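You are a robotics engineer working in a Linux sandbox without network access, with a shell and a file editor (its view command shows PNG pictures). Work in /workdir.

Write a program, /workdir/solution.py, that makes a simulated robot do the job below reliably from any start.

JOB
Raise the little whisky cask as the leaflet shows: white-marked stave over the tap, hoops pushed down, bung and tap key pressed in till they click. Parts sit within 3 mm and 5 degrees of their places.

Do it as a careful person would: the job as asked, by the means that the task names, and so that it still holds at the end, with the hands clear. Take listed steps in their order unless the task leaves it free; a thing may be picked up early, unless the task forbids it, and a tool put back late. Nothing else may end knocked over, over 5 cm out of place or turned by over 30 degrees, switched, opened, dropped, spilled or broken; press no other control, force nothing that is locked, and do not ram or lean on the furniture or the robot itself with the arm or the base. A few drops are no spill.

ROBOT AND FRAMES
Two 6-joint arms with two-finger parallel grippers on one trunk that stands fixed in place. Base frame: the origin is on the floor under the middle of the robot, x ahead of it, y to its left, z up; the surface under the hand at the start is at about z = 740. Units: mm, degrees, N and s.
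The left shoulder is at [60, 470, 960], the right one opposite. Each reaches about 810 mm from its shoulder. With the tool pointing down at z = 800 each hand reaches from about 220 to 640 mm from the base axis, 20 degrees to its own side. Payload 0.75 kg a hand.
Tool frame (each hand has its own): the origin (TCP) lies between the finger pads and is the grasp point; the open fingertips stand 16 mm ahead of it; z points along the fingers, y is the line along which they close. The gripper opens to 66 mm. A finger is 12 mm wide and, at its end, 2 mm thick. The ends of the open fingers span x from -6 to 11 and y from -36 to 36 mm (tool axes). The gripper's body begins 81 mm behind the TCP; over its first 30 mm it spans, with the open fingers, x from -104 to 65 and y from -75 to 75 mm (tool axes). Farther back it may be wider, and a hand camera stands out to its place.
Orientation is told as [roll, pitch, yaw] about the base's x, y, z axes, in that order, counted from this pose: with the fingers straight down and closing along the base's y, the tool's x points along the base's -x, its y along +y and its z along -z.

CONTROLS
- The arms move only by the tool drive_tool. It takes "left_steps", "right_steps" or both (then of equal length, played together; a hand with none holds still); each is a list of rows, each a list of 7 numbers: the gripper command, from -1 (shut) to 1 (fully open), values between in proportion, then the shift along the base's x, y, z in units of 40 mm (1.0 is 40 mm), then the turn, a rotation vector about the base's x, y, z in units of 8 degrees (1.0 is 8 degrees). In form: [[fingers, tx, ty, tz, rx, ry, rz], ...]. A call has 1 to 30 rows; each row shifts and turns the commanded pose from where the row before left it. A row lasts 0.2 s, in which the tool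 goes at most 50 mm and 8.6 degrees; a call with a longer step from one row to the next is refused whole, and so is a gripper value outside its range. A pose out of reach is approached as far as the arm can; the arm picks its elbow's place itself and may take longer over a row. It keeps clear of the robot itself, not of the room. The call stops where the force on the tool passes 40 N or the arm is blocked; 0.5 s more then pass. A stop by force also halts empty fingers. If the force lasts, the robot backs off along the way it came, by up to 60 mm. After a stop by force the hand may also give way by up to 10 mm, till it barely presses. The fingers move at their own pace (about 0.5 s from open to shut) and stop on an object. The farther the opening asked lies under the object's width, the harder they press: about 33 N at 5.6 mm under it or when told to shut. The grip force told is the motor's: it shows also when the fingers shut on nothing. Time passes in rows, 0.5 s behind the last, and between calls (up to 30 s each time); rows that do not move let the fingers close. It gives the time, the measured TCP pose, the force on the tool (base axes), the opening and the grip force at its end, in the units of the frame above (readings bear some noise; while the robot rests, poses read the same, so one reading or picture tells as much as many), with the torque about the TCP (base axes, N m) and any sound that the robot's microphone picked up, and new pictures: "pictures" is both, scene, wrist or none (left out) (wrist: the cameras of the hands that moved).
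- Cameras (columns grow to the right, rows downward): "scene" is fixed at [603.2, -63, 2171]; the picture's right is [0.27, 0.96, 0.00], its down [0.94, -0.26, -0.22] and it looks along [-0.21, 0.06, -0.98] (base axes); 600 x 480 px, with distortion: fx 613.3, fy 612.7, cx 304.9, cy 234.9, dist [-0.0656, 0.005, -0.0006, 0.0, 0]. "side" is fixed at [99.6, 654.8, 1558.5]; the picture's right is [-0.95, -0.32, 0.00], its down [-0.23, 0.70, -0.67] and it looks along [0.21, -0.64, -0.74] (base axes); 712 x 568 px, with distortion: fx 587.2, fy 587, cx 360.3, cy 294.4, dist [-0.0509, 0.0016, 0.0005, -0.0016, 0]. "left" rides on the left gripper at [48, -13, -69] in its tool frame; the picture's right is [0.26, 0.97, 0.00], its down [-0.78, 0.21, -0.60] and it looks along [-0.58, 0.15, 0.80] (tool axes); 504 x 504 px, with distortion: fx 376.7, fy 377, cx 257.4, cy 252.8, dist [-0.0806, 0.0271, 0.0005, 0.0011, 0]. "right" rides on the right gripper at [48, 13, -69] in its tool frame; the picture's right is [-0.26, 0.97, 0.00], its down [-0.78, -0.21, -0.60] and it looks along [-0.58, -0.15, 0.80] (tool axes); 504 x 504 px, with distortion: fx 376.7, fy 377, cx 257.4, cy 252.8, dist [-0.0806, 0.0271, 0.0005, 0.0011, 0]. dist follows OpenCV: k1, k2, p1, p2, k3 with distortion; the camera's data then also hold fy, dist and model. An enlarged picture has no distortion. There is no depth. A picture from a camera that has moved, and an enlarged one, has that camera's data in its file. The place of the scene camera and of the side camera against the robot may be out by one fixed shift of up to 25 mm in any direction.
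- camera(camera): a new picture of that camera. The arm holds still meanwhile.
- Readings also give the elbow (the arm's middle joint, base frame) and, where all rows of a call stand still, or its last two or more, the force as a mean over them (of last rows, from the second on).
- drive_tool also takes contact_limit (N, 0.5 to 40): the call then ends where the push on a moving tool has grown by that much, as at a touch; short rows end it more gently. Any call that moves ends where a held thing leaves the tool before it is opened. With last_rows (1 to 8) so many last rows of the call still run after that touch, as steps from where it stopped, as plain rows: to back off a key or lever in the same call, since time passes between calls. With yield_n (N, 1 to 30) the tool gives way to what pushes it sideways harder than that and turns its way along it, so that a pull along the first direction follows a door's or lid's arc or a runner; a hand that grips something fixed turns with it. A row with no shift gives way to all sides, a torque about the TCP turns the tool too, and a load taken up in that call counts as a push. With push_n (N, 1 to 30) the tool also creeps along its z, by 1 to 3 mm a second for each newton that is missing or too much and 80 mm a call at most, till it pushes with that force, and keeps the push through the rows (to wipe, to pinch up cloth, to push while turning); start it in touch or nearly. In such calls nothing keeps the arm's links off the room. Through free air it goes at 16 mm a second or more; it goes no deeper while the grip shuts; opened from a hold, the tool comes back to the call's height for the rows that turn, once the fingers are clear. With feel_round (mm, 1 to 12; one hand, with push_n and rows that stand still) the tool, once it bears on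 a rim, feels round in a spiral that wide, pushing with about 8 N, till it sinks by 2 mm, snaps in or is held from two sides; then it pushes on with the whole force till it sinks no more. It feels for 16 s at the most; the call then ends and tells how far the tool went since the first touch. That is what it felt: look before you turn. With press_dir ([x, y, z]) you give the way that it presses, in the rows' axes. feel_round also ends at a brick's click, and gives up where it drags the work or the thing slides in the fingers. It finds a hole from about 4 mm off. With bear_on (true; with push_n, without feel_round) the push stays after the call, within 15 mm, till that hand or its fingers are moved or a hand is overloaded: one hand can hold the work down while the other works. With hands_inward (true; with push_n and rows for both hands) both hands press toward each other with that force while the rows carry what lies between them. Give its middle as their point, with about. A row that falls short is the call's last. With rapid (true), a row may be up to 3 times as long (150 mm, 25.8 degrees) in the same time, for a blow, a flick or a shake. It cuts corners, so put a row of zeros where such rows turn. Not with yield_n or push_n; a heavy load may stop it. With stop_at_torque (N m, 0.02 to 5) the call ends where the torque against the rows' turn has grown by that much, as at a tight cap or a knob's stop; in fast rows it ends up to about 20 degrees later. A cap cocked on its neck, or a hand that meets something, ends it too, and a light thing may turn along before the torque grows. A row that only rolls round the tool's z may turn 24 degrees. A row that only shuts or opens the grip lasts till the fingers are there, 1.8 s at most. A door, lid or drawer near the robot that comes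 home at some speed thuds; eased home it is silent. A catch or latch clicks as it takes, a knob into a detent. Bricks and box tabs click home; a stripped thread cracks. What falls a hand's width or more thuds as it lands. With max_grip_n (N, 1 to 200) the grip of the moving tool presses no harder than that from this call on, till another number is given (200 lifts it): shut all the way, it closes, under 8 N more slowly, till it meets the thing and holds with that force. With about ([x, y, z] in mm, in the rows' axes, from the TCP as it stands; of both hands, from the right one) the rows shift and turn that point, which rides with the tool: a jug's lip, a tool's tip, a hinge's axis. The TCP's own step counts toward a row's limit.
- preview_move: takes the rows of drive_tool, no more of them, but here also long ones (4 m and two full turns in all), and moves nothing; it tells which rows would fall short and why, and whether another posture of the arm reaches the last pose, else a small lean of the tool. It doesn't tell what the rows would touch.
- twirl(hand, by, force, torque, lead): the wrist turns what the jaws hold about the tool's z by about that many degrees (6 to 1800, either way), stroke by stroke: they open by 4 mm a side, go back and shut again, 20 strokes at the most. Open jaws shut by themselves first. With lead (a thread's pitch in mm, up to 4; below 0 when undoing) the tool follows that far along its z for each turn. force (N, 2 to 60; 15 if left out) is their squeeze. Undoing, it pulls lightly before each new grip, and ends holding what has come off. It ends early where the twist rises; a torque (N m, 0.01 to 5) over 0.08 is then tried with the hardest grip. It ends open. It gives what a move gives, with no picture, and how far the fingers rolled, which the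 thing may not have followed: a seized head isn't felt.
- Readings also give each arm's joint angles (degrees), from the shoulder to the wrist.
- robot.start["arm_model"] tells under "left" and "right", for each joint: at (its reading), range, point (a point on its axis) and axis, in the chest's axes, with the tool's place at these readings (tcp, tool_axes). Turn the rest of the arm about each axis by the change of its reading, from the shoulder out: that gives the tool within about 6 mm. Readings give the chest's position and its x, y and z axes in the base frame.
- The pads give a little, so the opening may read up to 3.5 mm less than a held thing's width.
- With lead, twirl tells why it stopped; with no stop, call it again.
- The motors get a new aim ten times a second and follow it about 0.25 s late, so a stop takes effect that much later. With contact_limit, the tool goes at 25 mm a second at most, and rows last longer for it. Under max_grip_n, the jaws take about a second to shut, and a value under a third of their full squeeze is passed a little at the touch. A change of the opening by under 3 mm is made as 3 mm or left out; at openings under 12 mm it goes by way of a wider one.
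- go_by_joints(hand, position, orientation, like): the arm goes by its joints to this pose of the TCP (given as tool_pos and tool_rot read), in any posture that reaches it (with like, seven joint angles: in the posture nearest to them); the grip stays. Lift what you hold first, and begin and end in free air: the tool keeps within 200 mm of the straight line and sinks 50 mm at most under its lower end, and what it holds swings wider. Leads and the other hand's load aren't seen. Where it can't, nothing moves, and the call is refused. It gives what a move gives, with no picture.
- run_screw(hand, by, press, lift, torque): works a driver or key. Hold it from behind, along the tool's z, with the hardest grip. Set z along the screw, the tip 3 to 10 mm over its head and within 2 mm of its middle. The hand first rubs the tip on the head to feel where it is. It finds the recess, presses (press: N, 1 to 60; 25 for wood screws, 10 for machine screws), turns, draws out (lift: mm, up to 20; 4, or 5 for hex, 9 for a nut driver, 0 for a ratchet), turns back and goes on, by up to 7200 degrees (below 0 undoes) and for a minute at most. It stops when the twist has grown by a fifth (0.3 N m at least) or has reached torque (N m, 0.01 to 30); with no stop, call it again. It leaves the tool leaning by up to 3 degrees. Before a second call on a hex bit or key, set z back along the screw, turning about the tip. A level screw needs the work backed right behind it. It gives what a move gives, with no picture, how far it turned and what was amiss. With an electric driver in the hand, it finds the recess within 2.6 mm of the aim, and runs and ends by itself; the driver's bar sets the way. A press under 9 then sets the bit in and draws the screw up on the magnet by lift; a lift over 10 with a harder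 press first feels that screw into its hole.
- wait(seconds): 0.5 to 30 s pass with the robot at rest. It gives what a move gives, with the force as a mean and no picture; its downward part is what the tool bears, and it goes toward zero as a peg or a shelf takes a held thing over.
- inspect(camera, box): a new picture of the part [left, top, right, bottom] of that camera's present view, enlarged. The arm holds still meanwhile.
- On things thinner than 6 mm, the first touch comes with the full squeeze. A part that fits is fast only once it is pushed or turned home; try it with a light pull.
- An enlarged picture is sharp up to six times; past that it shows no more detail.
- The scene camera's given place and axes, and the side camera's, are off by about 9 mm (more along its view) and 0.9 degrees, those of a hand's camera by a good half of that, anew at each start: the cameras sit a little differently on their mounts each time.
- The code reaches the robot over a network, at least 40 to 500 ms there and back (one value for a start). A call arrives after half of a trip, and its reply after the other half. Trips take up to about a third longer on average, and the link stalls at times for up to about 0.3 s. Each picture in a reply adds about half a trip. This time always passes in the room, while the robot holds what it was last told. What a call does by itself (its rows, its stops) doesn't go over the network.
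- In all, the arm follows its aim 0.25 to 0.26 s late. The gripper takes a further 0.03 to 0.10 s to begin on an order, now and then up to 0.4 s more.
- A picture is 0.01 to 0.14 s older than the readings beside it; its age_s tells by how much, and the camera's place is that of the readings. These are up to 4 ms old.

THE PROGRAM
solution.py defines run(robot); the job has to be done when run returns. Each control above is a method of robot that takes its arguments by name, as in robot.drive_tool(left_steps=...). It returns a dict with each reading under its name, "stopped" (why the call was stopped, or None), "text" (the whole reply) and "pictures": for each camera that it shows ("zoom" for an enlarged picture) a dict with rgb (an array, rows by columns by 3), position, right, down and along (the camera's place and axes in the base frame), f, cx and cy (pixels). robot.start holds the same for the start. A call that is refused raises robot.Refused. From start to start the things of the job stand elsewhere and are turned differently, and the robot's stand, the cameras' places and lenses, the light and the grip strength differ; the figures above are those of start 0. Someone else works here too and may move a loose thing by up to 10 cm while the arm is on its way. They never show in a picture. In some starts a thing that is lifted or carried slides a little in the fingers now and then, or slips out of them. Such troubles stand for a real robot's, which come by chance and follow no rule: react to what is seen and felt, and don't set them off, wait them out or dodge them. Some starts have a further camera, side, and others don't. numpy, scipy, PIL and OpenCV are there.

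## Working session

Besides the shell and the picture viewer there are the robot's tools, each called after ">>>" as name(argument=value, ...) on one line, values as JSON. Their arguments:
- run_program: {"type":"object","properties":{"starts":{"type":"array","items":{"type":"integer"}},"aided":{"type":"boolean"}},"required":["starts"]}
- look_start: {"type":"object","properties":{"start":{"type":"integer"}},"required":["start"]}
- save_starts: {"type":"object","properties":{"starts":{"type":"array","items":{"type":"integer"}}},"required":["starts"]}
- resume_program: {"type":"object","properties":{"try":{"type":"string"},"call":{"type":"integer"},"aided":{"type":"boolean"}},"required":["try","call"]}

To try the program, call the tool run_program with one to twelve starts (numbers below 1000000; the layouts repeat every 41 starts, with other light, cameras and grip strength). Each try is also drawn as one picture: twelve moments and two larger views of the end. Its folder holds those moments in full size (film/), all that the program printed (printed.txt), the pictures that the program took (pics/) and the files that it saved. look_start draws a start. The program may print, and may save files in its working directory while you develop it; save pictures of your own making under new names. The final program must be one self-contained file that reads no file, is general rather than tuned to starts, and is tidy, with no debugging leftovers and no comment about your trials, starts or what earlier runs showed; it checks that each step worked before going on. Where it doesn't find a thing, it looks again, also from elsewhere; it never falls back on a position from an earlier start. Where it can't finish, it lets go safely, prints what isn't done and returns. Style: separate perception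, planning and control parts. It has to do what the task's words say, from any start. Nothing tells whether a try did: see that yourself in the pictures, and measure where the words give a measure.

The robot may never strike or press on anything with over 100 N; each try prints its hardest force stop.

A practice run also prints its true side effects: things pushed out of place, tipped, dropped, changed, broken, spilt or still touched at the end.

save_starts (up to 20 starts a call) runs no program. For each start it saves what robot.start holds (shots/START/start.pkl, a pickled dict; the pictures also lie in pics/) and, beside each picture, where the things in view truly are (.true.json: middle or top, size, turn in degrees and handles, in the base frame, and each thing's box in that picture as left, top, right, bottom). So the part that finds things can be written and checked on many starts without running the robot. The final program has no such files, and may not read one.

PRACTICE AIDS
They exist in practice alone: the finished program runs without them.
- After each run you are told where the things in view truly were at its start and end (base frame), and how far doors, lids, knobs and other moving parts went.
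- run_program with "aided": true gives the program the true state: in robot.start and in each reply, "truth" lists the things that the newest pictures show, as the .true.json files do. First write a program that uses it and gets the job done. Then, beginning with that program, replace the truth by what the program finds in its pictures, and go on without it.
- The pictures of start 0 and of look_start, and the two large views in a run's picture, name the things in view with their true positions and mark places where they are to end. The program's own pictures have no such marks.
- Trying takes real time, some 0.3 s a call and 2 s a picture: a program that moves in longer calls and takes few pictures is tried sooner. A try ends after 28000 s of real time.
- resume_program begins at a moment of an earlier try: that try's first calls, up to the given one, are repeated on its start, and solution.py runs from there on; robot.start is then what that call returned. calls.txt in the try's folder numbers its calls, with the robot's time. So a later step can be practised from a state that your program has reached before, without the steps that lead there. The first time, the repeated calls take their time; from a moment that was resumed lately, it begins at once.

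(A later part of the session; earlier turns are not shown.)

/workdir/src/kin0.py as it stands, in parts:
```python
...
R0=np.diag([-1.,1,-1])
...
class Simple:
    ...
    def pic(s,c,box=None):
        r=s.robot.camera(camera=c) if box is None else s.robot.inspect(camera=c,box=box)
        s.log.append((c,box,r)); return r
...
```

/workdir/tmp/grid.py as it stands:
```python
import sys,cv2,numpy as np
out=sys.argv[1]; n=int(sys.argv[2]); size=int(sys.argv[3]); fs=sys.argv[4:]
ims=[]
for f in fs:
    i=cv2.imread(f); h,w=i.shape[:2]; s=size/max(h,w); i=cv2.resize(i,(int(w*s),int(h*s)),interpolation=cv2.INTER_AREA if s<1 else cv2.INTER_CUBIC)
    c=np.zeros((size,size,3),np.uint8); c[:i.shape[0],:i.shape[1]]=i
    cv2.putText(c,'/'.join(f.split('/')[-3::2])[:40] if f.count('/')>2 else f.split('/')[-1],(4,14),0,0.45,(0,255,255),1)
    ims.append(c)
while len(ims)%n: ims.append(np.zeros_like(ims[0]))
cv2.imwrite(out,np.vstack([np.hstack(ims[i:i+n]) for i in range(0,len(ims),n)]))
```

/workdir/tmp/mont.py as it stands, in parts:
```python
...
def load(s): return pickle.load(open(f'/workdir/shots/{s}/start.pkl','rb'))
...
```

View /workdir/tmp/a.png

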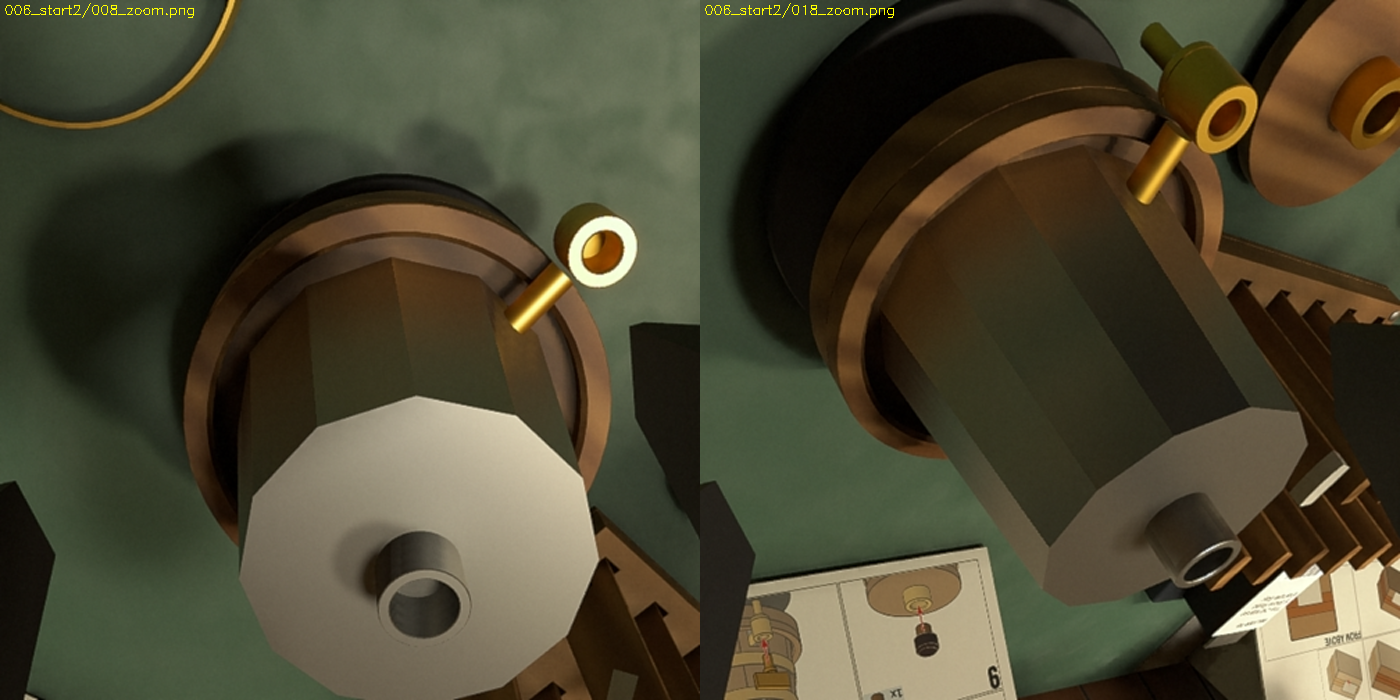

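```bash
cd /workdir && cat > src/geo.py <<'E'
import numpy as np, cv2, json
from scipy.spatial.transform import Rotation as Ro
def rv(v): return Ro.from_rotvec(v,degrees=True).as_matrix()
def unit(v): v=np.asarray(v,float); return v/np.linalg.norm(v,axis=-1,keepdims=True)
class View:
    def __init__(s,pic):
        s.rgb=pic['rgb']; s.f=pic['f']; s.fy=pic.get('fy',s.f); s.cx=pic['cx']; s.cy=pic['cy']
        s.dist=np.array(pic.get('dist',[0]*5),float)
        R=np.array([pic['right'],pic['down'],pic['along']],float).T
        u,_,vt=np.linalg.svd(R); s.R=u@vt; s.t=np.array(pic['position'],float)
        s.R0=s.R.copy(); s.t0=s.t.copy()
        s.img=cv2.GaussianBlur(np.sqrt(s.rgb.astype(np.float32)+6)*16,(0,0),0.8)
    def pc(s,Q):
        z=np.maximum(Q[...,2],1); x=Q[...,0]/z; y=Q[...,1]/z; r=np.minimum(x*x+y*y,2); k1,k2,p1,p2,_=s.dist
        k=1+k1*r+k2*r*r
        return np.stack([s.f*(x*k+2*p1*x*y+p2*(r+2*x*x))+s.cx,s.fy*(y*k+p1*(r+2*y*y)+2*p2*x*y)+s.cy],-1)
    def proj(s,P): return s.pc((np.asarray(P,float)-s.t)@s.R)
    def ray(s,uv):
        K=np.array([[s.f,0,s.cx],[0,s.fy,s.cy],[0,0,1]])
        p=cv2.undistortPoints(np.array(uv,float).reshape(-1,1,2),K,s.dist)[:,0]
        return unit(np.c_[p,np.ones(len(p))])@s.R.T
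    def atz(s,uv,z):
        d=s.ray(uv); return s.t+d*((z-s.t[2])/d[:,2])[:,None]
def loadview(f):
    p=json.load(open(f+'.json')); p['rgb']=cv2.imread(f+'.png')[...,::-1].copy(); return View(p)
def seg(a,b,n):
    a=np.array(a,float);b=np.array(b,float); u=(np.arange(n)+.5)/n
    return np.c_[a+(b-a)*u[:,None],np.tile(unit(b-a),(n,1))]
def circ(c,r,n):
    a=(np.arange(n)+.5)/n*2*np.pi; z=0*a
    return np.c_[c[0]+r*np.cos(a),c[1]+r*np.sin(a),c[2]+z,-np.sin(a),np.cos(a),z]
def sil(c,r,z0,z1,eye,n):
    d=np.array(eye[:2])-c[:2]; D=np.linalg.norm(d); a=np.arctan2(d[1],d[0]); b=np.arccos(min(r/D,1))
    return np.vstack([seg([c[0]+r*np.cos(a+k*b),c[1]+r*np.sin(a+k*b),z0],[c[0]+r*np.cos(a+k*b),c[1]+r*np.sin(a+k*b),z1],n) for k in (1,-1)])
def hull(V):
    from scipy.spatial import ConvexHull
    e=ConvexHull(V).equations; return np.unique(np.round(e,5),axis=0)
def cyl(c,r,z0,z1,n=24):
    a=np.arange(n)/n*2*np.pi; N=np.c_[np.cos(a),np.sin(a),0*a]
    return np.vstack([np.c_[N,-(N[:,:2]@np.array(c[:2],float)+r*np.cos(np.pi/n))],[0,0,1,-z1],[0,0,-1,z0]])
def hidden(P,eye,solids,eps=0.25):
    out=np.zeros(len(P),bool)
    for H in solids:
        a=P@H[:,:3].T+H[:,3]+eps; b=(H[:,:3]@eye+H[:,3]+eps)[None]-a
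        with np.errstate(all='ignore'): t=-a/b
        lo=np.where(b<0,t,0).max(1); hi=np.where(b>0,t,1).min(1)
        out|=np.maximum(lo,0)<np.minimum(hi,1)
    return out
def search(v,uv,n,R,minstr=2.0):
    k=np.arange(-R-1,R+2); tn=np.c_[-n[:,1],n[:,0]]; pr=0
    for o in (-2,-1,0,1,2):
        X=(uv+tn*o)[:,None]+n[:,None]*k[None,:,None]
        pr=pr+cv2.remap(v.img,X[...,0].astype(np.float32),X[...,1].astype(np.float32),cv2.INTER_LINEAR,borderMode=cv2.BORDER_REPLICATE)/5
    g=np.linalg.norm(pr[:,2:]-pr[:,:-2],axis=2)/2
    pk=(g[:,1:-1]>=g[:,2:])&(g[:,1:-1]>g[:,:-2])&(g[:,1:-1]>minstr)
    kk=k[2:-2]; sc=np.where(pk,np.sqrt(np.minimum(g[:,1:-1],25))*np.exp(-0.5*(kk/(R*0.6))**2),0)
    j=sc.argmax(1); i=np.arange(len(j)); a,b,c=g[i,j],g[i,j+1],g[i,j+2]
    off=kk[j]+0.5*(a-c)/np.minimum(a-2*b+c,-1e-6)
    return off,sc[i,j]>0,b
def normals(v,E):
    uv=v.proj(E[:,:3]); d=v.proj(E[:,:3]+E[:,3:]*.2)-uv; d=d/np.maximum(np.linalg.norm(d,axis=1,keepdims=True),1e-9)
    return uv,np.c_[-d[:,1],d[:,0]]
def inside(v,uv,m=4):
    h,w=v.rgb.shape[:2]; return (uv[:,0]>m)&(uv[:,0]<w-m)&(uv[:,1]>m)&(uv[:,1]<h-m)
def draw(v,uv,f,scale=1,col=(0,255,255),im=None):
    if im is None: im=cv2.resize((255*(v.rgb[...,::-1]/255)**0.7).astype(np.uint8),None,fx=scale,fy=scale,interpolation=cv2.INTER_CUBIC)
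    for p in uv: 
        q=((p+.5)*scale-.5)
        if abs(q).max()<5000: cv2.circle(im,(int(round(q[0]*8)),int(round(q[1]*8))),6,col,-1,cv2.LINE_AA,3)
    if f: cv2.imwrite(f,im)
    return im
def respmaps(v,blur):
    gx=cv2.Sobel(v.img,cv2.CV_32F,1,0)/8; gy=cv2.Sobel(v.img,cv2.CV_32F,0,1)/8
    xx=(gx*gx).sum(2);yy=(gy*gy).sum(2);xy=(gx*gy).sum(2); m=xx+yy
    c=(xx-yy)/(m+9); s=2*xy/(m+9)
    return [cv2.GaussianBlur(a,(0,0),blur) for a in (c,s)]
def coarse(v,E,R=50,angs=range(-6,7,2),scales=(0.95,1,1.05),blur=2):
    uv,n=normals(v,E); ok=inside(v,uv,-R); uv=uv[ok]; n=n[ok]; c0=uv.mean(0)
    C,S=[cv2.copyMakeBorder(a,3*R,3*R,3*R,3*R,0) for a in respmaps(v,blur)]; best=(-1e9,)
    for a in angs:
      for sc in scales:
        M=rv([0,0,a])[:2,:2]; q=np.round((uv-c0)@M.T*sc+c0).astype(int)+3*R; m=n@M.T
        acc=0
        for (x,y),(nx,ny) in zip(q,m):
            if x-R<0 or y-R<0 or y+R>=C.shape[0] or x+R>=C.shape[1]: continue
            acc=acc+(nx*nx-ny*ny)*C[y-R:y+R+1,x-R:x+R+1]+2*nx*ny*S[y-R:y+R+1,x-R:x+R+1]
        j=np.unravel_index(acc.argmax(),acc.shape)
        if acc[j]>best[0]: best=(acc[j],(uv-c0)@M.T*sc+c0+[j[1]-R,j[0]-R],a,sc,j)
    from scipy.optimize import least_squares
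    P=E[ok,:3]; Rv,t=v.R.copy(),v.t.copy()
    def f(x): return np.r_[(v.pc((P-t-x[3:])@(rv(x[:3])@Rv))-best[1]).ravel()/np.sqrt(len(P))*3,x[:3]/3,x[3:]/10]
    x=least_squares(f,np.zeros(6)).x; v.R=rv(x[:3])@Rv; v.t=t+x[3:]
    return best[0]/len(uv),best[2:]
E
cat > tmp/model0.py <<'E'
import sys; sys.path.insert(0,'/workdir/src')
from geo import *
G=dict(cx=411,cy=-20,ltop=892,la1=45,la0=54,lz0=782,nro=12,nri=9.5,nz=911,rro=75,rri=66,rz=794,rz0=768,tx=-88,tro=12,tri=6.5,tz=818,tz0=794,pz=806,pr=5,fr=74,fz=746,yaw=0,
       sw1=28,sw0=34,swi1=24,swi0=29,st=9,ste=7.5,bx0=-28,bx1=92,by0=-18,by1=203,bz=760,slw=18,slt=5.5,sx=85,sy=-10,sx2=-20,sy2=195)
def cask(g,eye):
    c=np.array([g['cx'],g['cy'],0.]); Z=lambda z:c+[0,0,z]; E=[]
    a=np.radians(15+30*np.arange(13)+g['yaw']); D=np.c_[np.cos(a),np.sin(a),0*a]/np.cos(np.radians(15))
    top=Z(g['ltop'])+D*g['la1']; bot=Z(g['lz0'])+D*g['la0']
    for i in range(12): E+=[seg(top[i],top[i+1],6),seg(top[i],bot[i],10),seg(bot[i],bot[i+1],4)]
    t=c+[g['tx'],0,0]
    E+=[circ(Z(g['nz']),g['nro'],24),circ(Z(g['nz']),g['nri'],20),circ(Z(g['ltop']),g['nro'],16),sil(c,g['nro'],g['ltop'],g['nz'],eye,4),
        circ(Z(g['rz']),g['rro'],90),circ(Z(g['rz']),g['rri'],80),circ(Z(g['rz0']),g['rro'],60),circ(Z(g['fz']),g['fr'],60),
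        circ(t+[0,0,g['tz']],g['tro'],24),circ(t+[0,0,g['tz']],g['tri'],16),circ(t+[0,0,g['tz0']],g['tro'],16),sil(t,g['tro'],g['tz0'],g['tz'],eye,5)]
    e=np.array(eye)-Z(g['pz']); e[0]=0; e=unit(e); n=np.cross([1,0,0],e)
    for k in (1,-1): E.append(seg(Z(g['pz'])+[-56,0,0]+k*n*g['pr'],Z(g['pz'])+[-74,0,0]+k*n*g['pr'],5))
    S=[hull(np.r_[top[:12],bot[:12]]),cyl(c,g['nro'],g['ltop'],g['nz']),cyl(c,g['rro'],g['rz0'],g['lz0']),cyl(t,g['tro'],g['tz0'],g['tz'])]
    for k in range(18):
        a=np.radians([20*k,20*k+10,20*k+20]); S.append(hull(np.array([[c[0]+r*np.cos(b),c[1]+r*np.sin(b),z] for b in a for r in (g['rri']+1.2,g['rro']) for z in (g['lz0'],g['rz'])])))
    return np.vstack(E),S
def stave(g,c):
    def sec(w,wi,z): 
        t=g['st']; e=g['ste']
        return np.array([[-wi/2,t/2,z],[wi/2,t/2,z],[w/2,t/2-e,z],[w/4,-t/2+(t-e)/4,z],[0,-t/2,z],[-w/4,-t/2+(t-e)/4,z],[-w/2,t/2-e,z]])+c
    A=sec(g['sw1'],g['swi1'],70);B=sec(g['sw0'],g['swi0'],-70); E=[]
    for i,n in enumerate((5,2,1,1,1,1,2)): E.append(seg(A[i],A[(i+1)%7],n))
    for i in (0,1,2,6): E.append(seg(A[i],B[i],8))
    return np.vstack(E),[hull(np.r_[A,B])]
def rack(g,eye,o=(411,130)):
    E=[];S=[];o=np.array([o[0],o[1],0.])
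    for i in range(2):
        for j in range(6):
            c=o+[64*i,37*j,815]; e,s=stave(g,c); E.append(e);S+=s
            q=[c*[1,1,0]+[a*g['slw'],b*g['slt'],g['bz']] for a,b in ((-1,-1),(1,-1),(1,1),(-1,1))]
            E+=[seg(q[k],q[(k+1)%4],2 if k%2 else 3) for k in range(4)]
    q=[o+[g[a],g[b],g['bz']] for a,b in (('bx0','by0'),('bx1','by0'),('bx1','by1'),('bx0','by1'))]
    E+=[seg(q[k],q[(k+1)%4],25) for k in range(4)]
    ql=[p*[1,1,0]+[0,0,740] for p in q]
    E+=[seg(ql[k],ql[(k+1)%4],15) for k in range(4)]
    S.append(hull(np.array(q+ql)))
    return np.vstack(E),S
def model(g,eye,solids=True):
    a,s=cask(g,eye); b,t=rack(g,eye); return np.vstack([a,b]),s+t,len(a)
E
cat > tmp/ba.py <<'E'
import sys,os,pickle; sys.path.insert(0,'/workdir/tmp')
import model0
from model0 import *
np.set_printoptions(precision=2,suppress=True,linewidth=200)
P='runs/006_start2/pics/'
pairs=[('003_right','004_zoom'),('007_right','008_zoom'),('010_right','011_zoom'),('013_right','014_zoom'),('017_right','018_zoom'),('020_right','021_zoom'),('037_left','038_zoom'),('040_left','041_zoom'),('043_left','044_zoom'),('047_left','048_zoom'),('059_right','060_zoom')]
V=[[loadview(P+a),loadview(P+b)] for a,b in pairs]
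V.append([loadview('runs/004_start2/pics/'+a) for a in ('000_scene','010_zoom','013_zoom','012_zoom')])
def vis(v,g):
    E,S,n=model(g,v.t); uv=v.proj(E[:,:3]); ok=inside(v,uv)&((E[:,:3]-v.t)@v.R[:,2]>20)&~hidden(E[:,:3],v.t,S)
    return E,ok
if __name__=='__main__':
  for i,vs in enumerate(V):
    v=vs[0]; E,ok=vis(v,G); print(i,coarse(v,E[ok][::2],45)); print(Ro.from_matrix(v.R@v.R0.T).as_rotvec(degrees=True),v.t-v.t0)
    E,ok=vis(v,G); draw(v,v.proj(E[ok,:3]),f'tmp/o{i:02d}.png')
  pickle.dump([(vs[0].R,vs[0].t) for vs in V],open('tmp/poses.pkl','wb'))
E
python3 tmp/ba.py; python3 tmp/grid.py tmp/a.png 4 450 tmp/o??.png
```

```text
0 (np.float64(0.2933791764017725), (2, 0.95, (np.int64(24), np.int64(60))))
[-2.5  -2.37  1.05] [-7.93 -5.18 25.66]
1 (np.float64(0.27100256636730974), (-2, 1.05, (np.int64(58), np.int64(78))))
[-2.72 -0.63 -3.58] [  3.73   0.74 -12.44]
2 (np.float64(0.2706900872953635), (-2, 1, (np.int64(50), np.int64(51))))
[-0.52  0.34 -2.2 ] [ 0.08  0.18 -1.13]
3 (np.float64(0.3025669116642032), (-2, 1, (np.int64(55), np.int64(75))))
[-2.6   0.58 -3.74] [ 1.34 -2.52 -3.01]
4 (np.float64(0.21809766047614934), (-4, 1, (np.int64(47), np.int64(78))))
[-1.14  3.32 -4.79] [ 3.49 -2.91 -2.39]
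5 (np.float64(0.14946567396359928), (-2, 1.05, (np.int64(50), np.int64(90))))
[-0.33  1.87 -4.97] [ 8.09 -4.84 -4.71]
6 (np.float64(0.36556978052211025), (-2, 1, (np.int64(46), np.int64(41))))
[ 1.24  0.49 -1.53] [-0.06  0.22 -0.14]
7 (np.float64(0.26440742605937495), (-2, 1, (np.int64(55), np.int64(43))))
[ 1.53 -0.19 -1.73] [-0.16  0.41 -1.01]
8 (np.float64(0.2571220357337117), (2, 1.05, (np.int64(55), np.int64(43))))
[1.46 1.39 1.11] [-2.23 -4.44 -9.74]
9 (np.float64(0.255836502990554), (0, 1, (np.int64(46), np.int64(50))))
[-0.16  0.56 -0.42] [-0.11 -0.16  0.33]
10 (np.float64(0.274800918958574), (-2, 1.05, (np.int64(54), np.int64(81))))
[-3.54 -0.6  -3.27] [  2.2    1.43 -13.67]
11 (np.float64(0.3535066401785126), (0, 1, (np.int64(46), np.int64(37))))
[-0.27  0.36 -0.66] [-0.64  0.76  0.83]
```

View /workdir/tmp/a.png

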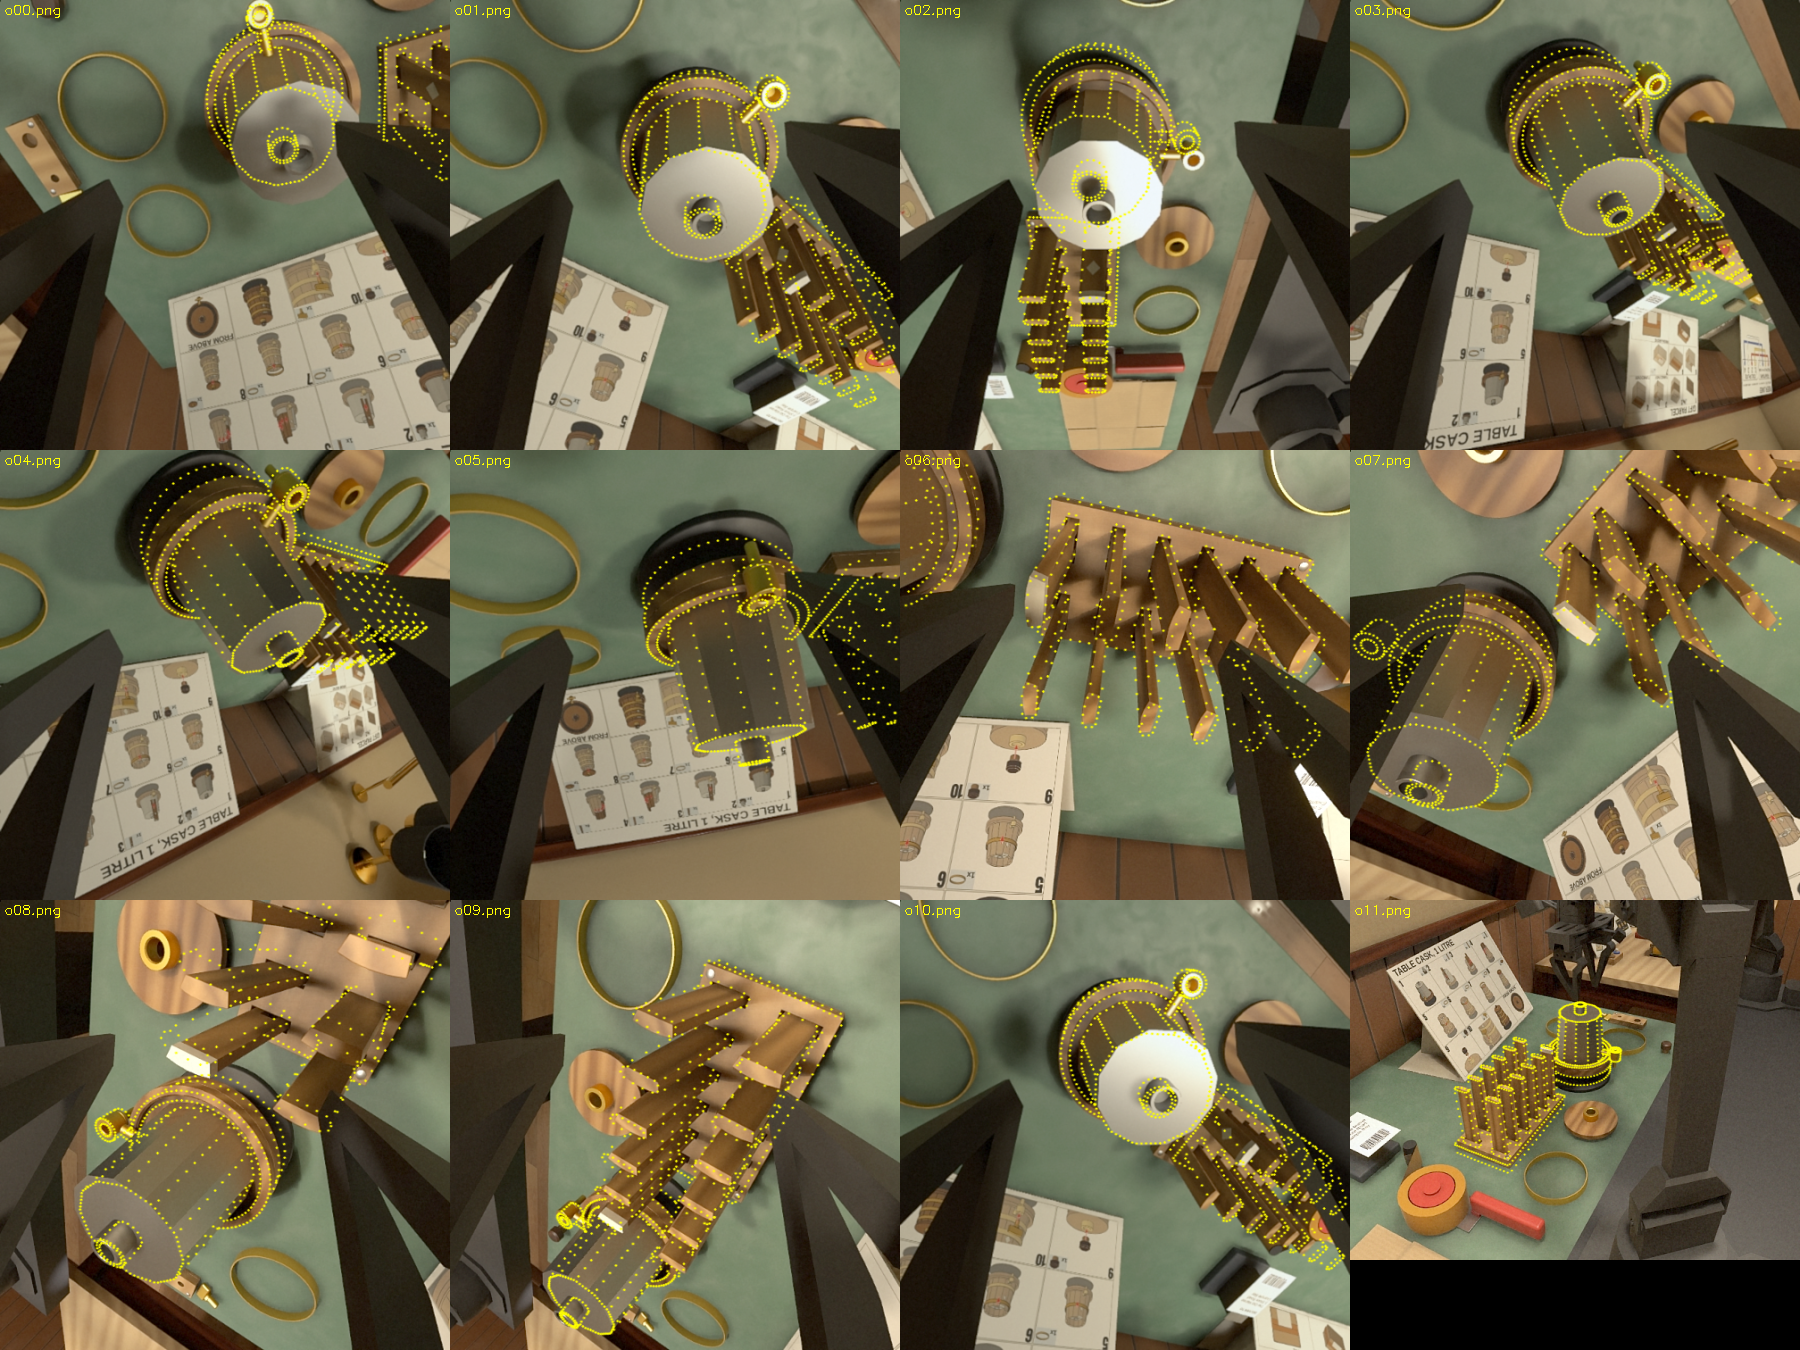

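```bash
cd /workdir && cat > tmp/ba2.py <<'E'
from ba import *
from scipy.optimize import least_squares
poses=pickle.load(open('tmp/poses.pkl','rb'))
g=dict(G); g.update(cy=-16,ltop=896,nz=916,rz=798,tz=822,pz=810,tz0=798,rz0=772,lz0=786,bz=757,bx0=-27,bx1=91,by0=-17,by1=202)
man={0:[(318,166),(277,15)],1:[(277,238),(345,101)],2:[(212,227),(313,170)],3:[(289,231),(325,89)],4:[(311,219),(315,50)],5:[(332,332),(335,155)]}
for i,(vs,(R,t)) in enumerate(zip(V,poses)):
    if i in man:
        v=vs[0]; Pm=np.array([[411,g['cy'],g['nz']],[411-88,g['cy'],g['tz']]]); U=np.array(man[i])*1.05
        f=lambda x: np.r_[(v.pc((Pm-v.t0-x[3:])@(rv(x[:3])@v.R0))-U).ravel()/2,(x[:3]-[-2,0,-3.5])/2,x[3:]/6]
        x=least_squares(f,np.zeros(6)).x; R=rv(x[:3])@v.R0; t=v.t0+x[3:]
    for v in vs: v.R=R.copy(); v.t=t.copy()
PL=[np.array([(-20,150),(135,138),(135,190),(-20,440)]),np.array([(350,240),(364,200),(520,275),(520,520),(390,520)])]
def fmask(i,Pw):
    if i>=len(pairs): return np.zeros(len(Pw),bool)
    uv=V[i][0].proj(Pw); m=np.zeros((504,504),np.uint8)
    if 'left' in pairs[i][0]: pl=PL
    else: pl=[np.array([(520,130),(368,125),(368,175),(520,470)]),np.array([(148,230),(130,190),(-20,260),(-20,520),(100,520)])]
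    for p in pl: cv2.fillPoly(m,[p.astype(np.int32)],1)
    q=np.clip(uv.round().astype(int),0,503); return m[q[:,1],q[:,0]]>0
hs=model0.hull; 
def edges(g,eye):
    model0.hull=lambda V:None
    E=model(g,eye)[0]; model0.hull=hs; return E
def step(keys,Rs,zoom):
    rows=[];rhs=[];nk=len(keys);N=nk+6*len(V);st=[]
    for i,vs in enumerate(V):
        E=edges(g,vs[0].t); dE=[]
        for k in keys:
            h=dict(g);h[k]+=.05;dE.append((edges(h,vs[0].t)[:,:3]-E[:,:3])/.05)
        for j,v in enumerate(vs):
            if j and not zoom: continue
            E,ok=vis(v,g); ok&=~fmask(i,E[:,:3]); idx=np.where(ok)[0]
            if len(idx)<5: continue
            uv,n=normals(v,E[idx]); off,f,s=search(v,uv,n,Rs); idx=idx[f];uv=uv[f];n=n[f];off=off[f];Pw=E[idx,:3]
            Jp=np.stack([((v.proj(Pw+.01*e)-uv)*n).sum(1)/.01 for e in np.eye(3)],1)
            J=np.zeros((len(idx),N))
            for a in range(nk): J[:,a]=(Jp*dE[a][idx]).sum(1)
            J[:,nk+6*i:nk+6*i+3]=-np.cross(Pw-v.t,Jp)*np.pi/180; J[:,nk+6*i+3:nk+6*i+6]=-Jp
            rows.append(J);rhs.append(off);st.append(round(float(np.median(abs(off))),2))
    J=np.vstack(rows);r=np.concatenate(rhs);x=np.zeros(N)
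    for it in range(8):
        e=r-J@x; w=1/(1+(e/max(Rs/5,.5))**2)
        H=J.T@(J*w[:,None])+np.eye(N)*0.3; x=np.linalg.solve(H,J.T@(w*r))
    for a,k in enumerate(keys): g[k]+=x[a]
    for i,vs in enumerate(V):
        d=x[nk+6*i:nk+6*i+6]
        for v in vs: v.R=rv(d[:3])@v.R; v.t=v.t+d[3:]
    print(Rs,st)
k1=['cx','cy','ltop','la1','nz','rro','rz','tx','tz','fr','bx0','bx1','by0','by1','bz']
ka=[k for k in g if k not in('sx','sy','sx2','sy2')]
for Rs in (14,12,10): step([],Rs,0)
for Rs in (10,8,8,6,6): step(k1,Rs,0)
for Rs in (8,8,6,6,5,5,4,4,3,3): step(ka,Rs,1)
print({k:round(float(v),1) for k,v in g.items()})
pickle.dump((g,[(vs[0].R,vs[0].t) for vs in V]),open('tmp/g.pkl','wb'))
for i,vs in enumerate(V):
    v=vs[0]; print(Ro.from_matrix(v.R@v.R0.T).as_rotvec(degrees=True),v.t-v.t0)
    v=vs[1]; E,ok=vis(v,g); draw(v,v.proj(E[ok,:3]),f'tmp/o{i:02d}.png')
E
PYTHONPATH=tmp python3 tmp/ba2.py | tail -16; python3 tmp/grid.py tmp/a.png 3 520 tmp/o0[12467].png tmp/o11.png
```

```text
Traceback (most recent call last):
  File "/workdir/tmp/ba2.py", line 1, in <module>
    from ba import *
  File "/workdir/tmp/ba.py", line 2, in <module>
    import model0
  File "/workdir/tmp/model0.py", line 2, in <module>
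    from geo import *
  File "/workdir/src/geo.py", line 1, in <module>
    import numpy as np, cv2, json
ModuleNotFoundError: No module named 'cv2'
```

View /workdir/tmp/a.png

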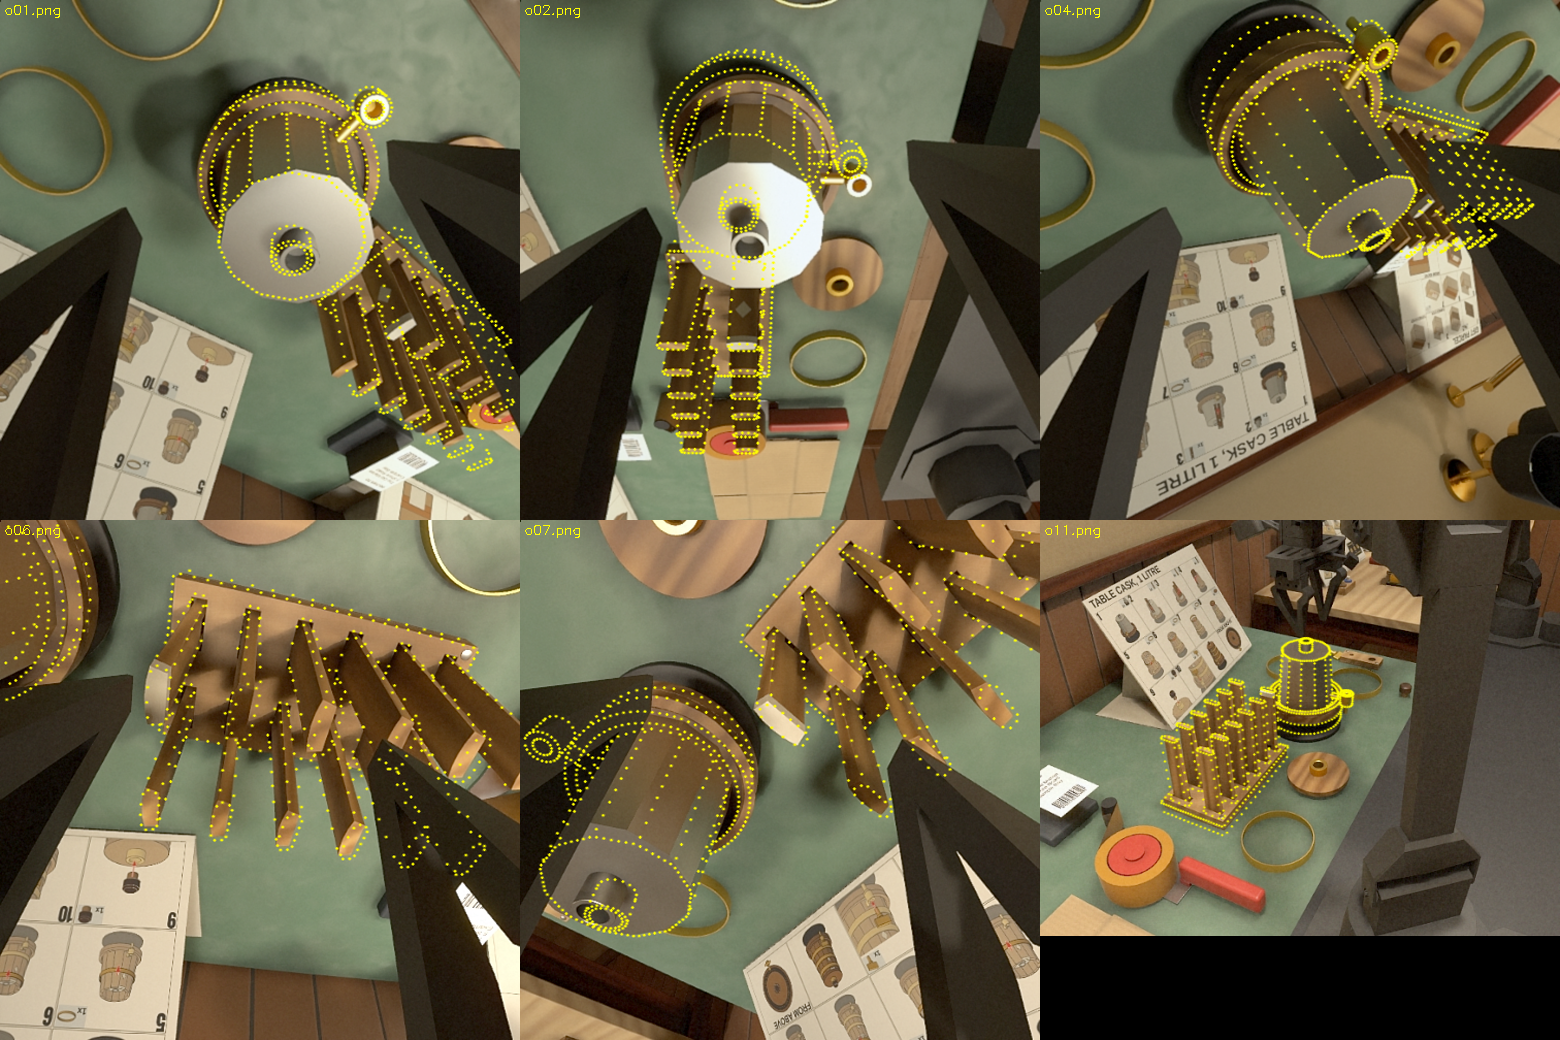

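```bash
cd /workdir && export OMP_NUM_THREADS=1; time python3 tmp/ba2.py | tail -16; python3 tmp/grid.py tmp/a.png 3 500 tmp/o0[12467].png tmp/o11.png
```

```text
4 [0.25, 0.18, 0.53, 0.23, 0.43, 0.22, 0.74, 0.29, 0.69, 0.29, 0.32, 0.52, 0.59, 0.62, 0.93, 1.02, 0.96, 1.36, 1.04, 1.41, 0.3, 0.19, 0.34, 0.27, 0.21, 0.56]
3 [0.24, 0.18, 0.48, 0.23, 0.38, 0.23, 0.7, 0.28, 0.64, 0.27, 0.31, 0.51, 0.6, 0.58, 0.86, 0.99, 0.9, 0.97, 0.92, 1.0, 0.28, 0.19, 0.33, 0.25, 0.19, 0.52]
3 [0.25, 0.17, 0.48, 0.22, 0.38, 0.21, 0.71, 0.23, 0.66, 0.27, 0.28, 0.47, 0.57, 0.61, 0.85, 0.98, 0.83, 1.01, 0.88, 0.99, 0.28, 0.18, 0.33, 0.24, 0.17, 0.4]
{'cx': 407.4, 'cy': -22.3, 'ltop': 898.5, 'la1': 48.7, 'la0': 58.2, 'lz0': 790.1, 'nro': 12.0, 'nri': 9.2, 'nz': 918.7, 'rro': 78.6, 'rri': 70.1, 'rz': 799.9, 'rz0': 774.0, 'tx': -91.0, 'tro': 10.5, 'tri': 6.5, 'tz': 820.5, 'tz0': 798.0, 'pz': 806.4, 'pr': 4.5, 'fr': 79.0, 'fz': 743.8, 'yaw': 0.0, 'sw1': 27.4, 'sw0': 32.9, 'swi1': 22.9, 'swi0': 29.9, 'st': 9.3, 'ste': 6.9, 'bx0': -28.0, 'bx1': 92.0, 'by0': -17.4, 'by1': 202.7, 'bz': 761.4, 'slw': 18.1, 'slt': 5.5, 'sx': 85.0, 'sy': -10.0, 'sx2': -20.0, 'sy2': 195.0}
[-0.57  1.02 -3.03] [ 10.97 -16.81  -1.41]
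[-0.68  1.21 -3.19] [  7.06 -16.59  -1.04]
[-0.82  1.17 -3.24] [  4.63 -19.89  -1.03]
[-0.42  2.56 -2.7 ] [  6.39 -19.89   0.75]
[ 0.38  3.25 -2.13] [  5.25 -21.59   0.1 ]
[ 0.93  0.79 -3.51] [  5.3  -19.57  -5.29]
[ 0.01  0.49 -2.6 ] [-2.24  6.81  4.92]
[ 0.01  1.34 -2.1 ] [4.91 7.17 5.46]
[-0.72  2.32  1.22] [  0.41   1.49 -11.62]
[-0.27  1.   -0.15] [1.87 2.61 6.03]
[-1.29  1.39 -2.67] [  8.81 -18.26  -0.34]
[-0.54  0.14 -0.33] [-22.15  24.51  17.91]
real	0m35.324s
user	0m34.796s
sys	0m0.274s
```

View /workdir/tmp/a.png

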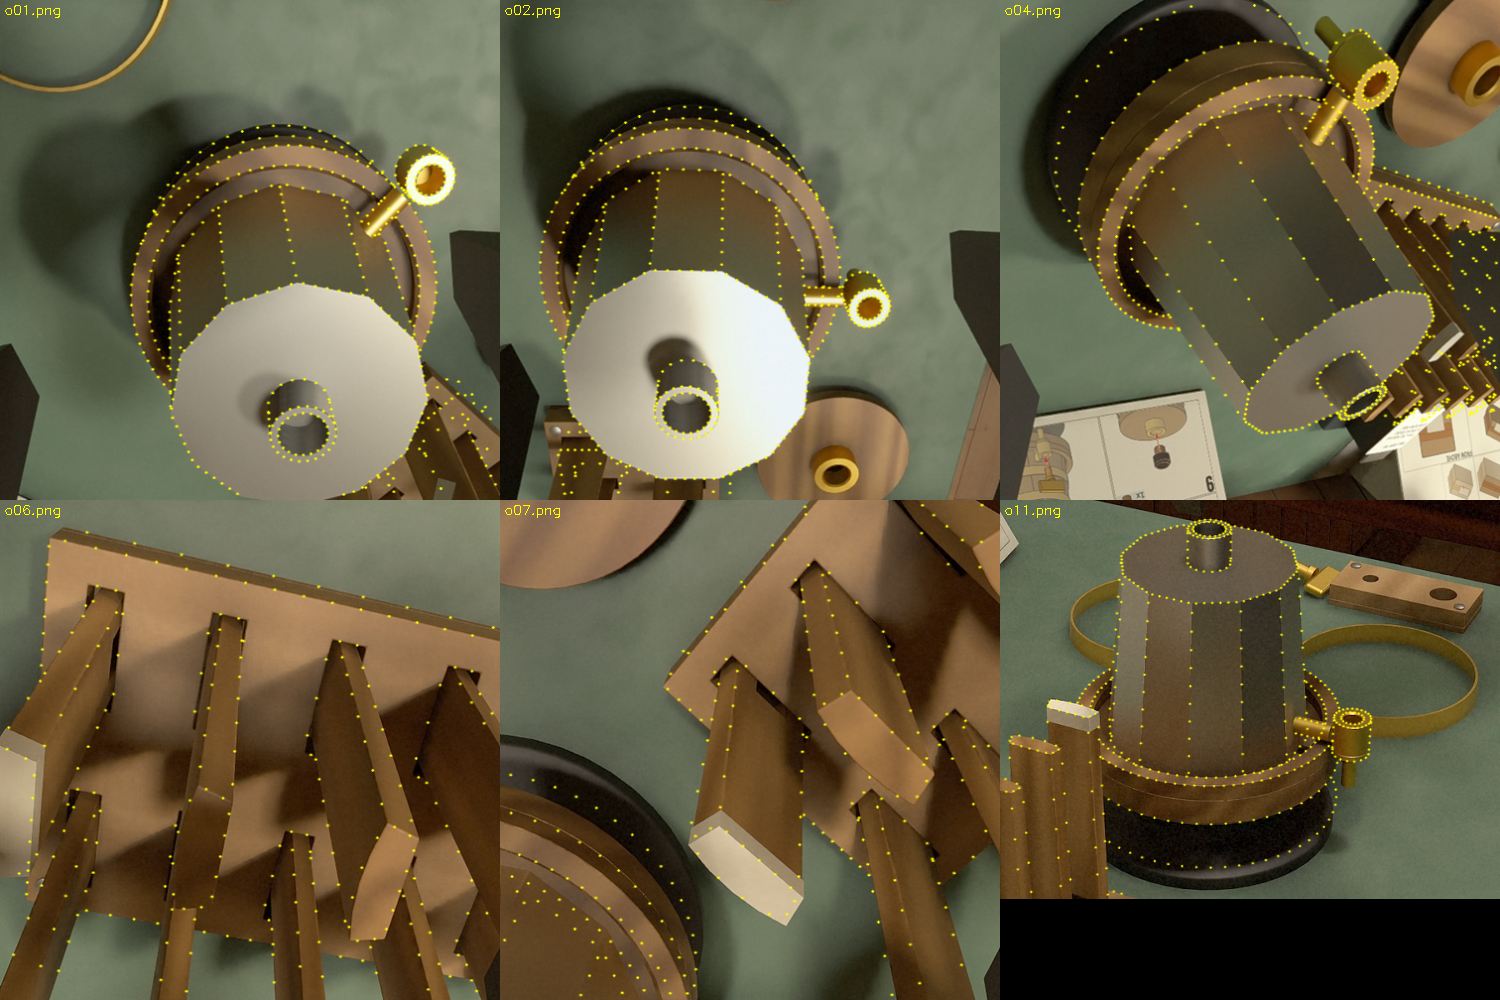

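```bash
cd /workdir && export OMP_NUM_THREADS=1; cat > tmp/ba3.py <<'E'
src=open('tmp/ba2.py').read()
exec(src[:src.index("k1=[")])
g,ps=pickle.load(open('tmp/g.pkl','rb'))
def fit(v,i,part,Rl):
    for Rs in Rl:
        E,ok=vis(v,g); n0=model(g,v.t)[2]; ok&=~fmask(i,E[:,:3]); ok&=((np.arange(len(E))<n0)==(part=='c'))
        E=E[ok]; uv,n=normals(v,E); off,f,s=search(v,uv,n,Rs); Pw=E[f,:3];uv=uv[f];n=n[f];r=off[f]
        Jp=np.stack([((v.proj(Pw+.01*e)-uv)*n).sum(1)/.01 for e in np.eye(3)],1); J=np.c_[-np.cross(Pw-v.t,Jp)*np.pi/180,-Jp]; x=np.zeros(6)
        for it in range(8):
            w=1/(1+((r-J@x)/max(Rs/5,.5))**2); x=np.linalg.solve(J.T@(J*w[:,None])+.1*np.eye(6),J.T@(w*r))
        v.R=rv(x[:3])@v.R; v.t=v.t+x[3:]
    return np.median(abs(r))
A=[];B=[]
for i in (1,2,7,8,9,10,11):
    v=V[i][0]; o=[]
    for part in 'rc':
        v.R,v.t=ps[i][0].copy(),ps[i][1].copy()
        if i==8: v.R=rv([0,1,-1])@v.R0; v.t=v.t0+[2,4,5]
        E,ok=vis(v,g); n0=model(g,v.t)[2]; ok&=~fmask(i,E[:,:3]); ok&=((np.arange(len(E))<n0)==(part=='c'))
        coarse(v,E[ok],25,(-2,-1,0,1,2),(0.97,1,1.03),1.2)
        m=fit(v,i,part,(8,6,6,5,4,4,3,3,3,3)); o.append((v.R.copy(),v.t.copy())); print(i,part,round(m,2),Ro.from_matrix(v.R@v.R0.T).as_rotvec(degrees=True),v.t-v.t0)
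    C=np.array([g['cx'],g['cy'],850]); d=o[0][0]@o[1][0].T@(C-o[1][1])
    if i in(2,7,8,9,11):
        A.append(np.c_[np.eye(3),-d]);B.append(o[0][1]); ps[i]=o[0]
x=np.linalg.lstsq(np.vstack(A),np.concatenate(B),rcond=None)[0]; print(x,np.vstack(A)@x-np.concatenate(B))
s=x[3]; C=np.array([g['cx'],g['cy'],850])
for i in (0,1,3,4,5,10): ps[i]=(ps[i][0],x[:3]+(ps[i][1]-C)*s)
for k in ('ltop','lz0','nz','rz','rz0','tz','tz0','pz','fz'): g[k]=x[2]+(g[k]-850)*s
for k in ('la1','la0','nro','nri','rro','rri','tx','tro','tri','pr','fr'): g[k]*=s
g['cx'],g['cy']=x[:2]
for vs,(R,t) in zip(V,ps):
    for v in vs: v.R=R.copy(); v.t=t.copy()
ka=[k for k in g if k not in('sx','sy','sx2','sy2')]
for Rs in (5,4,4): step([],Rs,0)
for Rs in (6,5,5,4,4,3,3,3,3,3): step(ka,Rs,1)
exec(src[src.index("print({k:round"):].replace('g.pkl','g2.pkl'))
E
python3 tmp/ba3.py | grep -v '^[3-6] \['
```

```text
1 r 0.29 [-0.78  1.14 -3.52] [-0.53  2.52  5.98]
1 c 0.17 [-0.59  1.18 -3.28] [  6.94 -16.54  -1.11]
2 r 0.23 [-0.83  1.35 -3.  ] [-1.11 -0.83  4.91]
2 c 0.18 [-0.84  1.25 -3.13] [  5.   -19.65  -1.21]
7 r 0.18 [ 0.24  1.24 -2.52] [5.08 7.3  4.68]
7 c 0.18 [ 0.25  1.23 -2.49] [11.55 -5.12 -1.79]
8 r 0.27 [-0.02  2.48 -2.57] [ 6.19  6.75 -2.22]
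8 c 0.18 [ 0.12  2.47 -2.48] [15.3  -5.61 -8.85]
9 r 0.14 [-1.1   1.61 -2.36] [8.16 3.76 3.13]
9 c 0.2 [-1.06  1.58 -2.21] [16.66 -4.14 -2.97]
10 r 0.27 [-1.45  1.64 -2.59] [  4.01 -37.24   7.66]
10 c 0.17 [-1.28  1.41 -2.75] [  8.73 -18.13  -0.41]
11 r 0.15 [-0.61  0.3  -0.33] [-21.27  25.12  18.12]
11 c 0.25 [-0.56  0.09 -0.15] [-26.01  24.41  17.27]
[400.    -5.83 860.99   0.98] [-0.38  0.51 -1.09  0.06 -0.34  0.29  0.14 -0.36  0.06  0.13 -0.16  0.41  0.05  0.34  0.33]
{'cx': 400.0, 'cy': -5.9, 'ltop': 908.4, 'la1': 47.8, 'la0': 57.0, 'lz0': 802.2, 'nro': 11.8, 'nri': 9.0, 'nz': 928.1, 'rro': 77.1, 'rri': 68.7, 'rz': 811.9, 'rz0': 786.6, 'tx': -89.2, 'tro': 10.3, 'tri': 6.3, 'tz': 832.1, 'tz0': 810.1, 'pz': 818.4, 'pr': 4.5, 'fr': 77.2, 'fz': 755.4, 'yaw': -0.0, 'sw1': 27.5, 'sw0': 33.2, 'swi1': 23.2, 'swi0': 29.8, 'st': 9.1, 'ste': 6.9, 'bx0': -27.9, 'bx1': 92.0, 'by0': -17.4, 'by1': 202.7, 'bz': 761.7, 'slw': 17.9, 'slt': 5.6, 'sx': 85.0, 'sy': -10.0, 'sx2': -20.0, 'sy2': 195.0}
[-0.53  0.94 -2.99] [ 5.24 -0.38  3.83]
[-0.6   1.17 -3.3 ] [0.78 1.53 4.69]
[-0.76  1.2  -3.06] [-2.1  -1.18  4.42]
[-0.23  2.49 -2.84] [-0.22  0.06  6.34]
[ 0.57  3.15 -2.28] [-0.25 -0.65  6.77]
[ 0.91  0.8  -3.58] [ 3.39 -0.99  3.99]
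[ 0.03  0.4  -2.65] [-2.56  6.78  4.63]
[ 0.07  1.26 -2.45] [4.88 7.61 4.75]
[-0.01  2.53 -2.5 ] [ 6.35  6.76 -1.95]
[-1.12  1.69 -2.31] [8.31 4.47 3.59]
[-1.2   1.37 -2.73] [ 1.91 -0.1   4.9 ]
[-0.71  0.08 -0.25] [-23.6   25.45  16.27]
```

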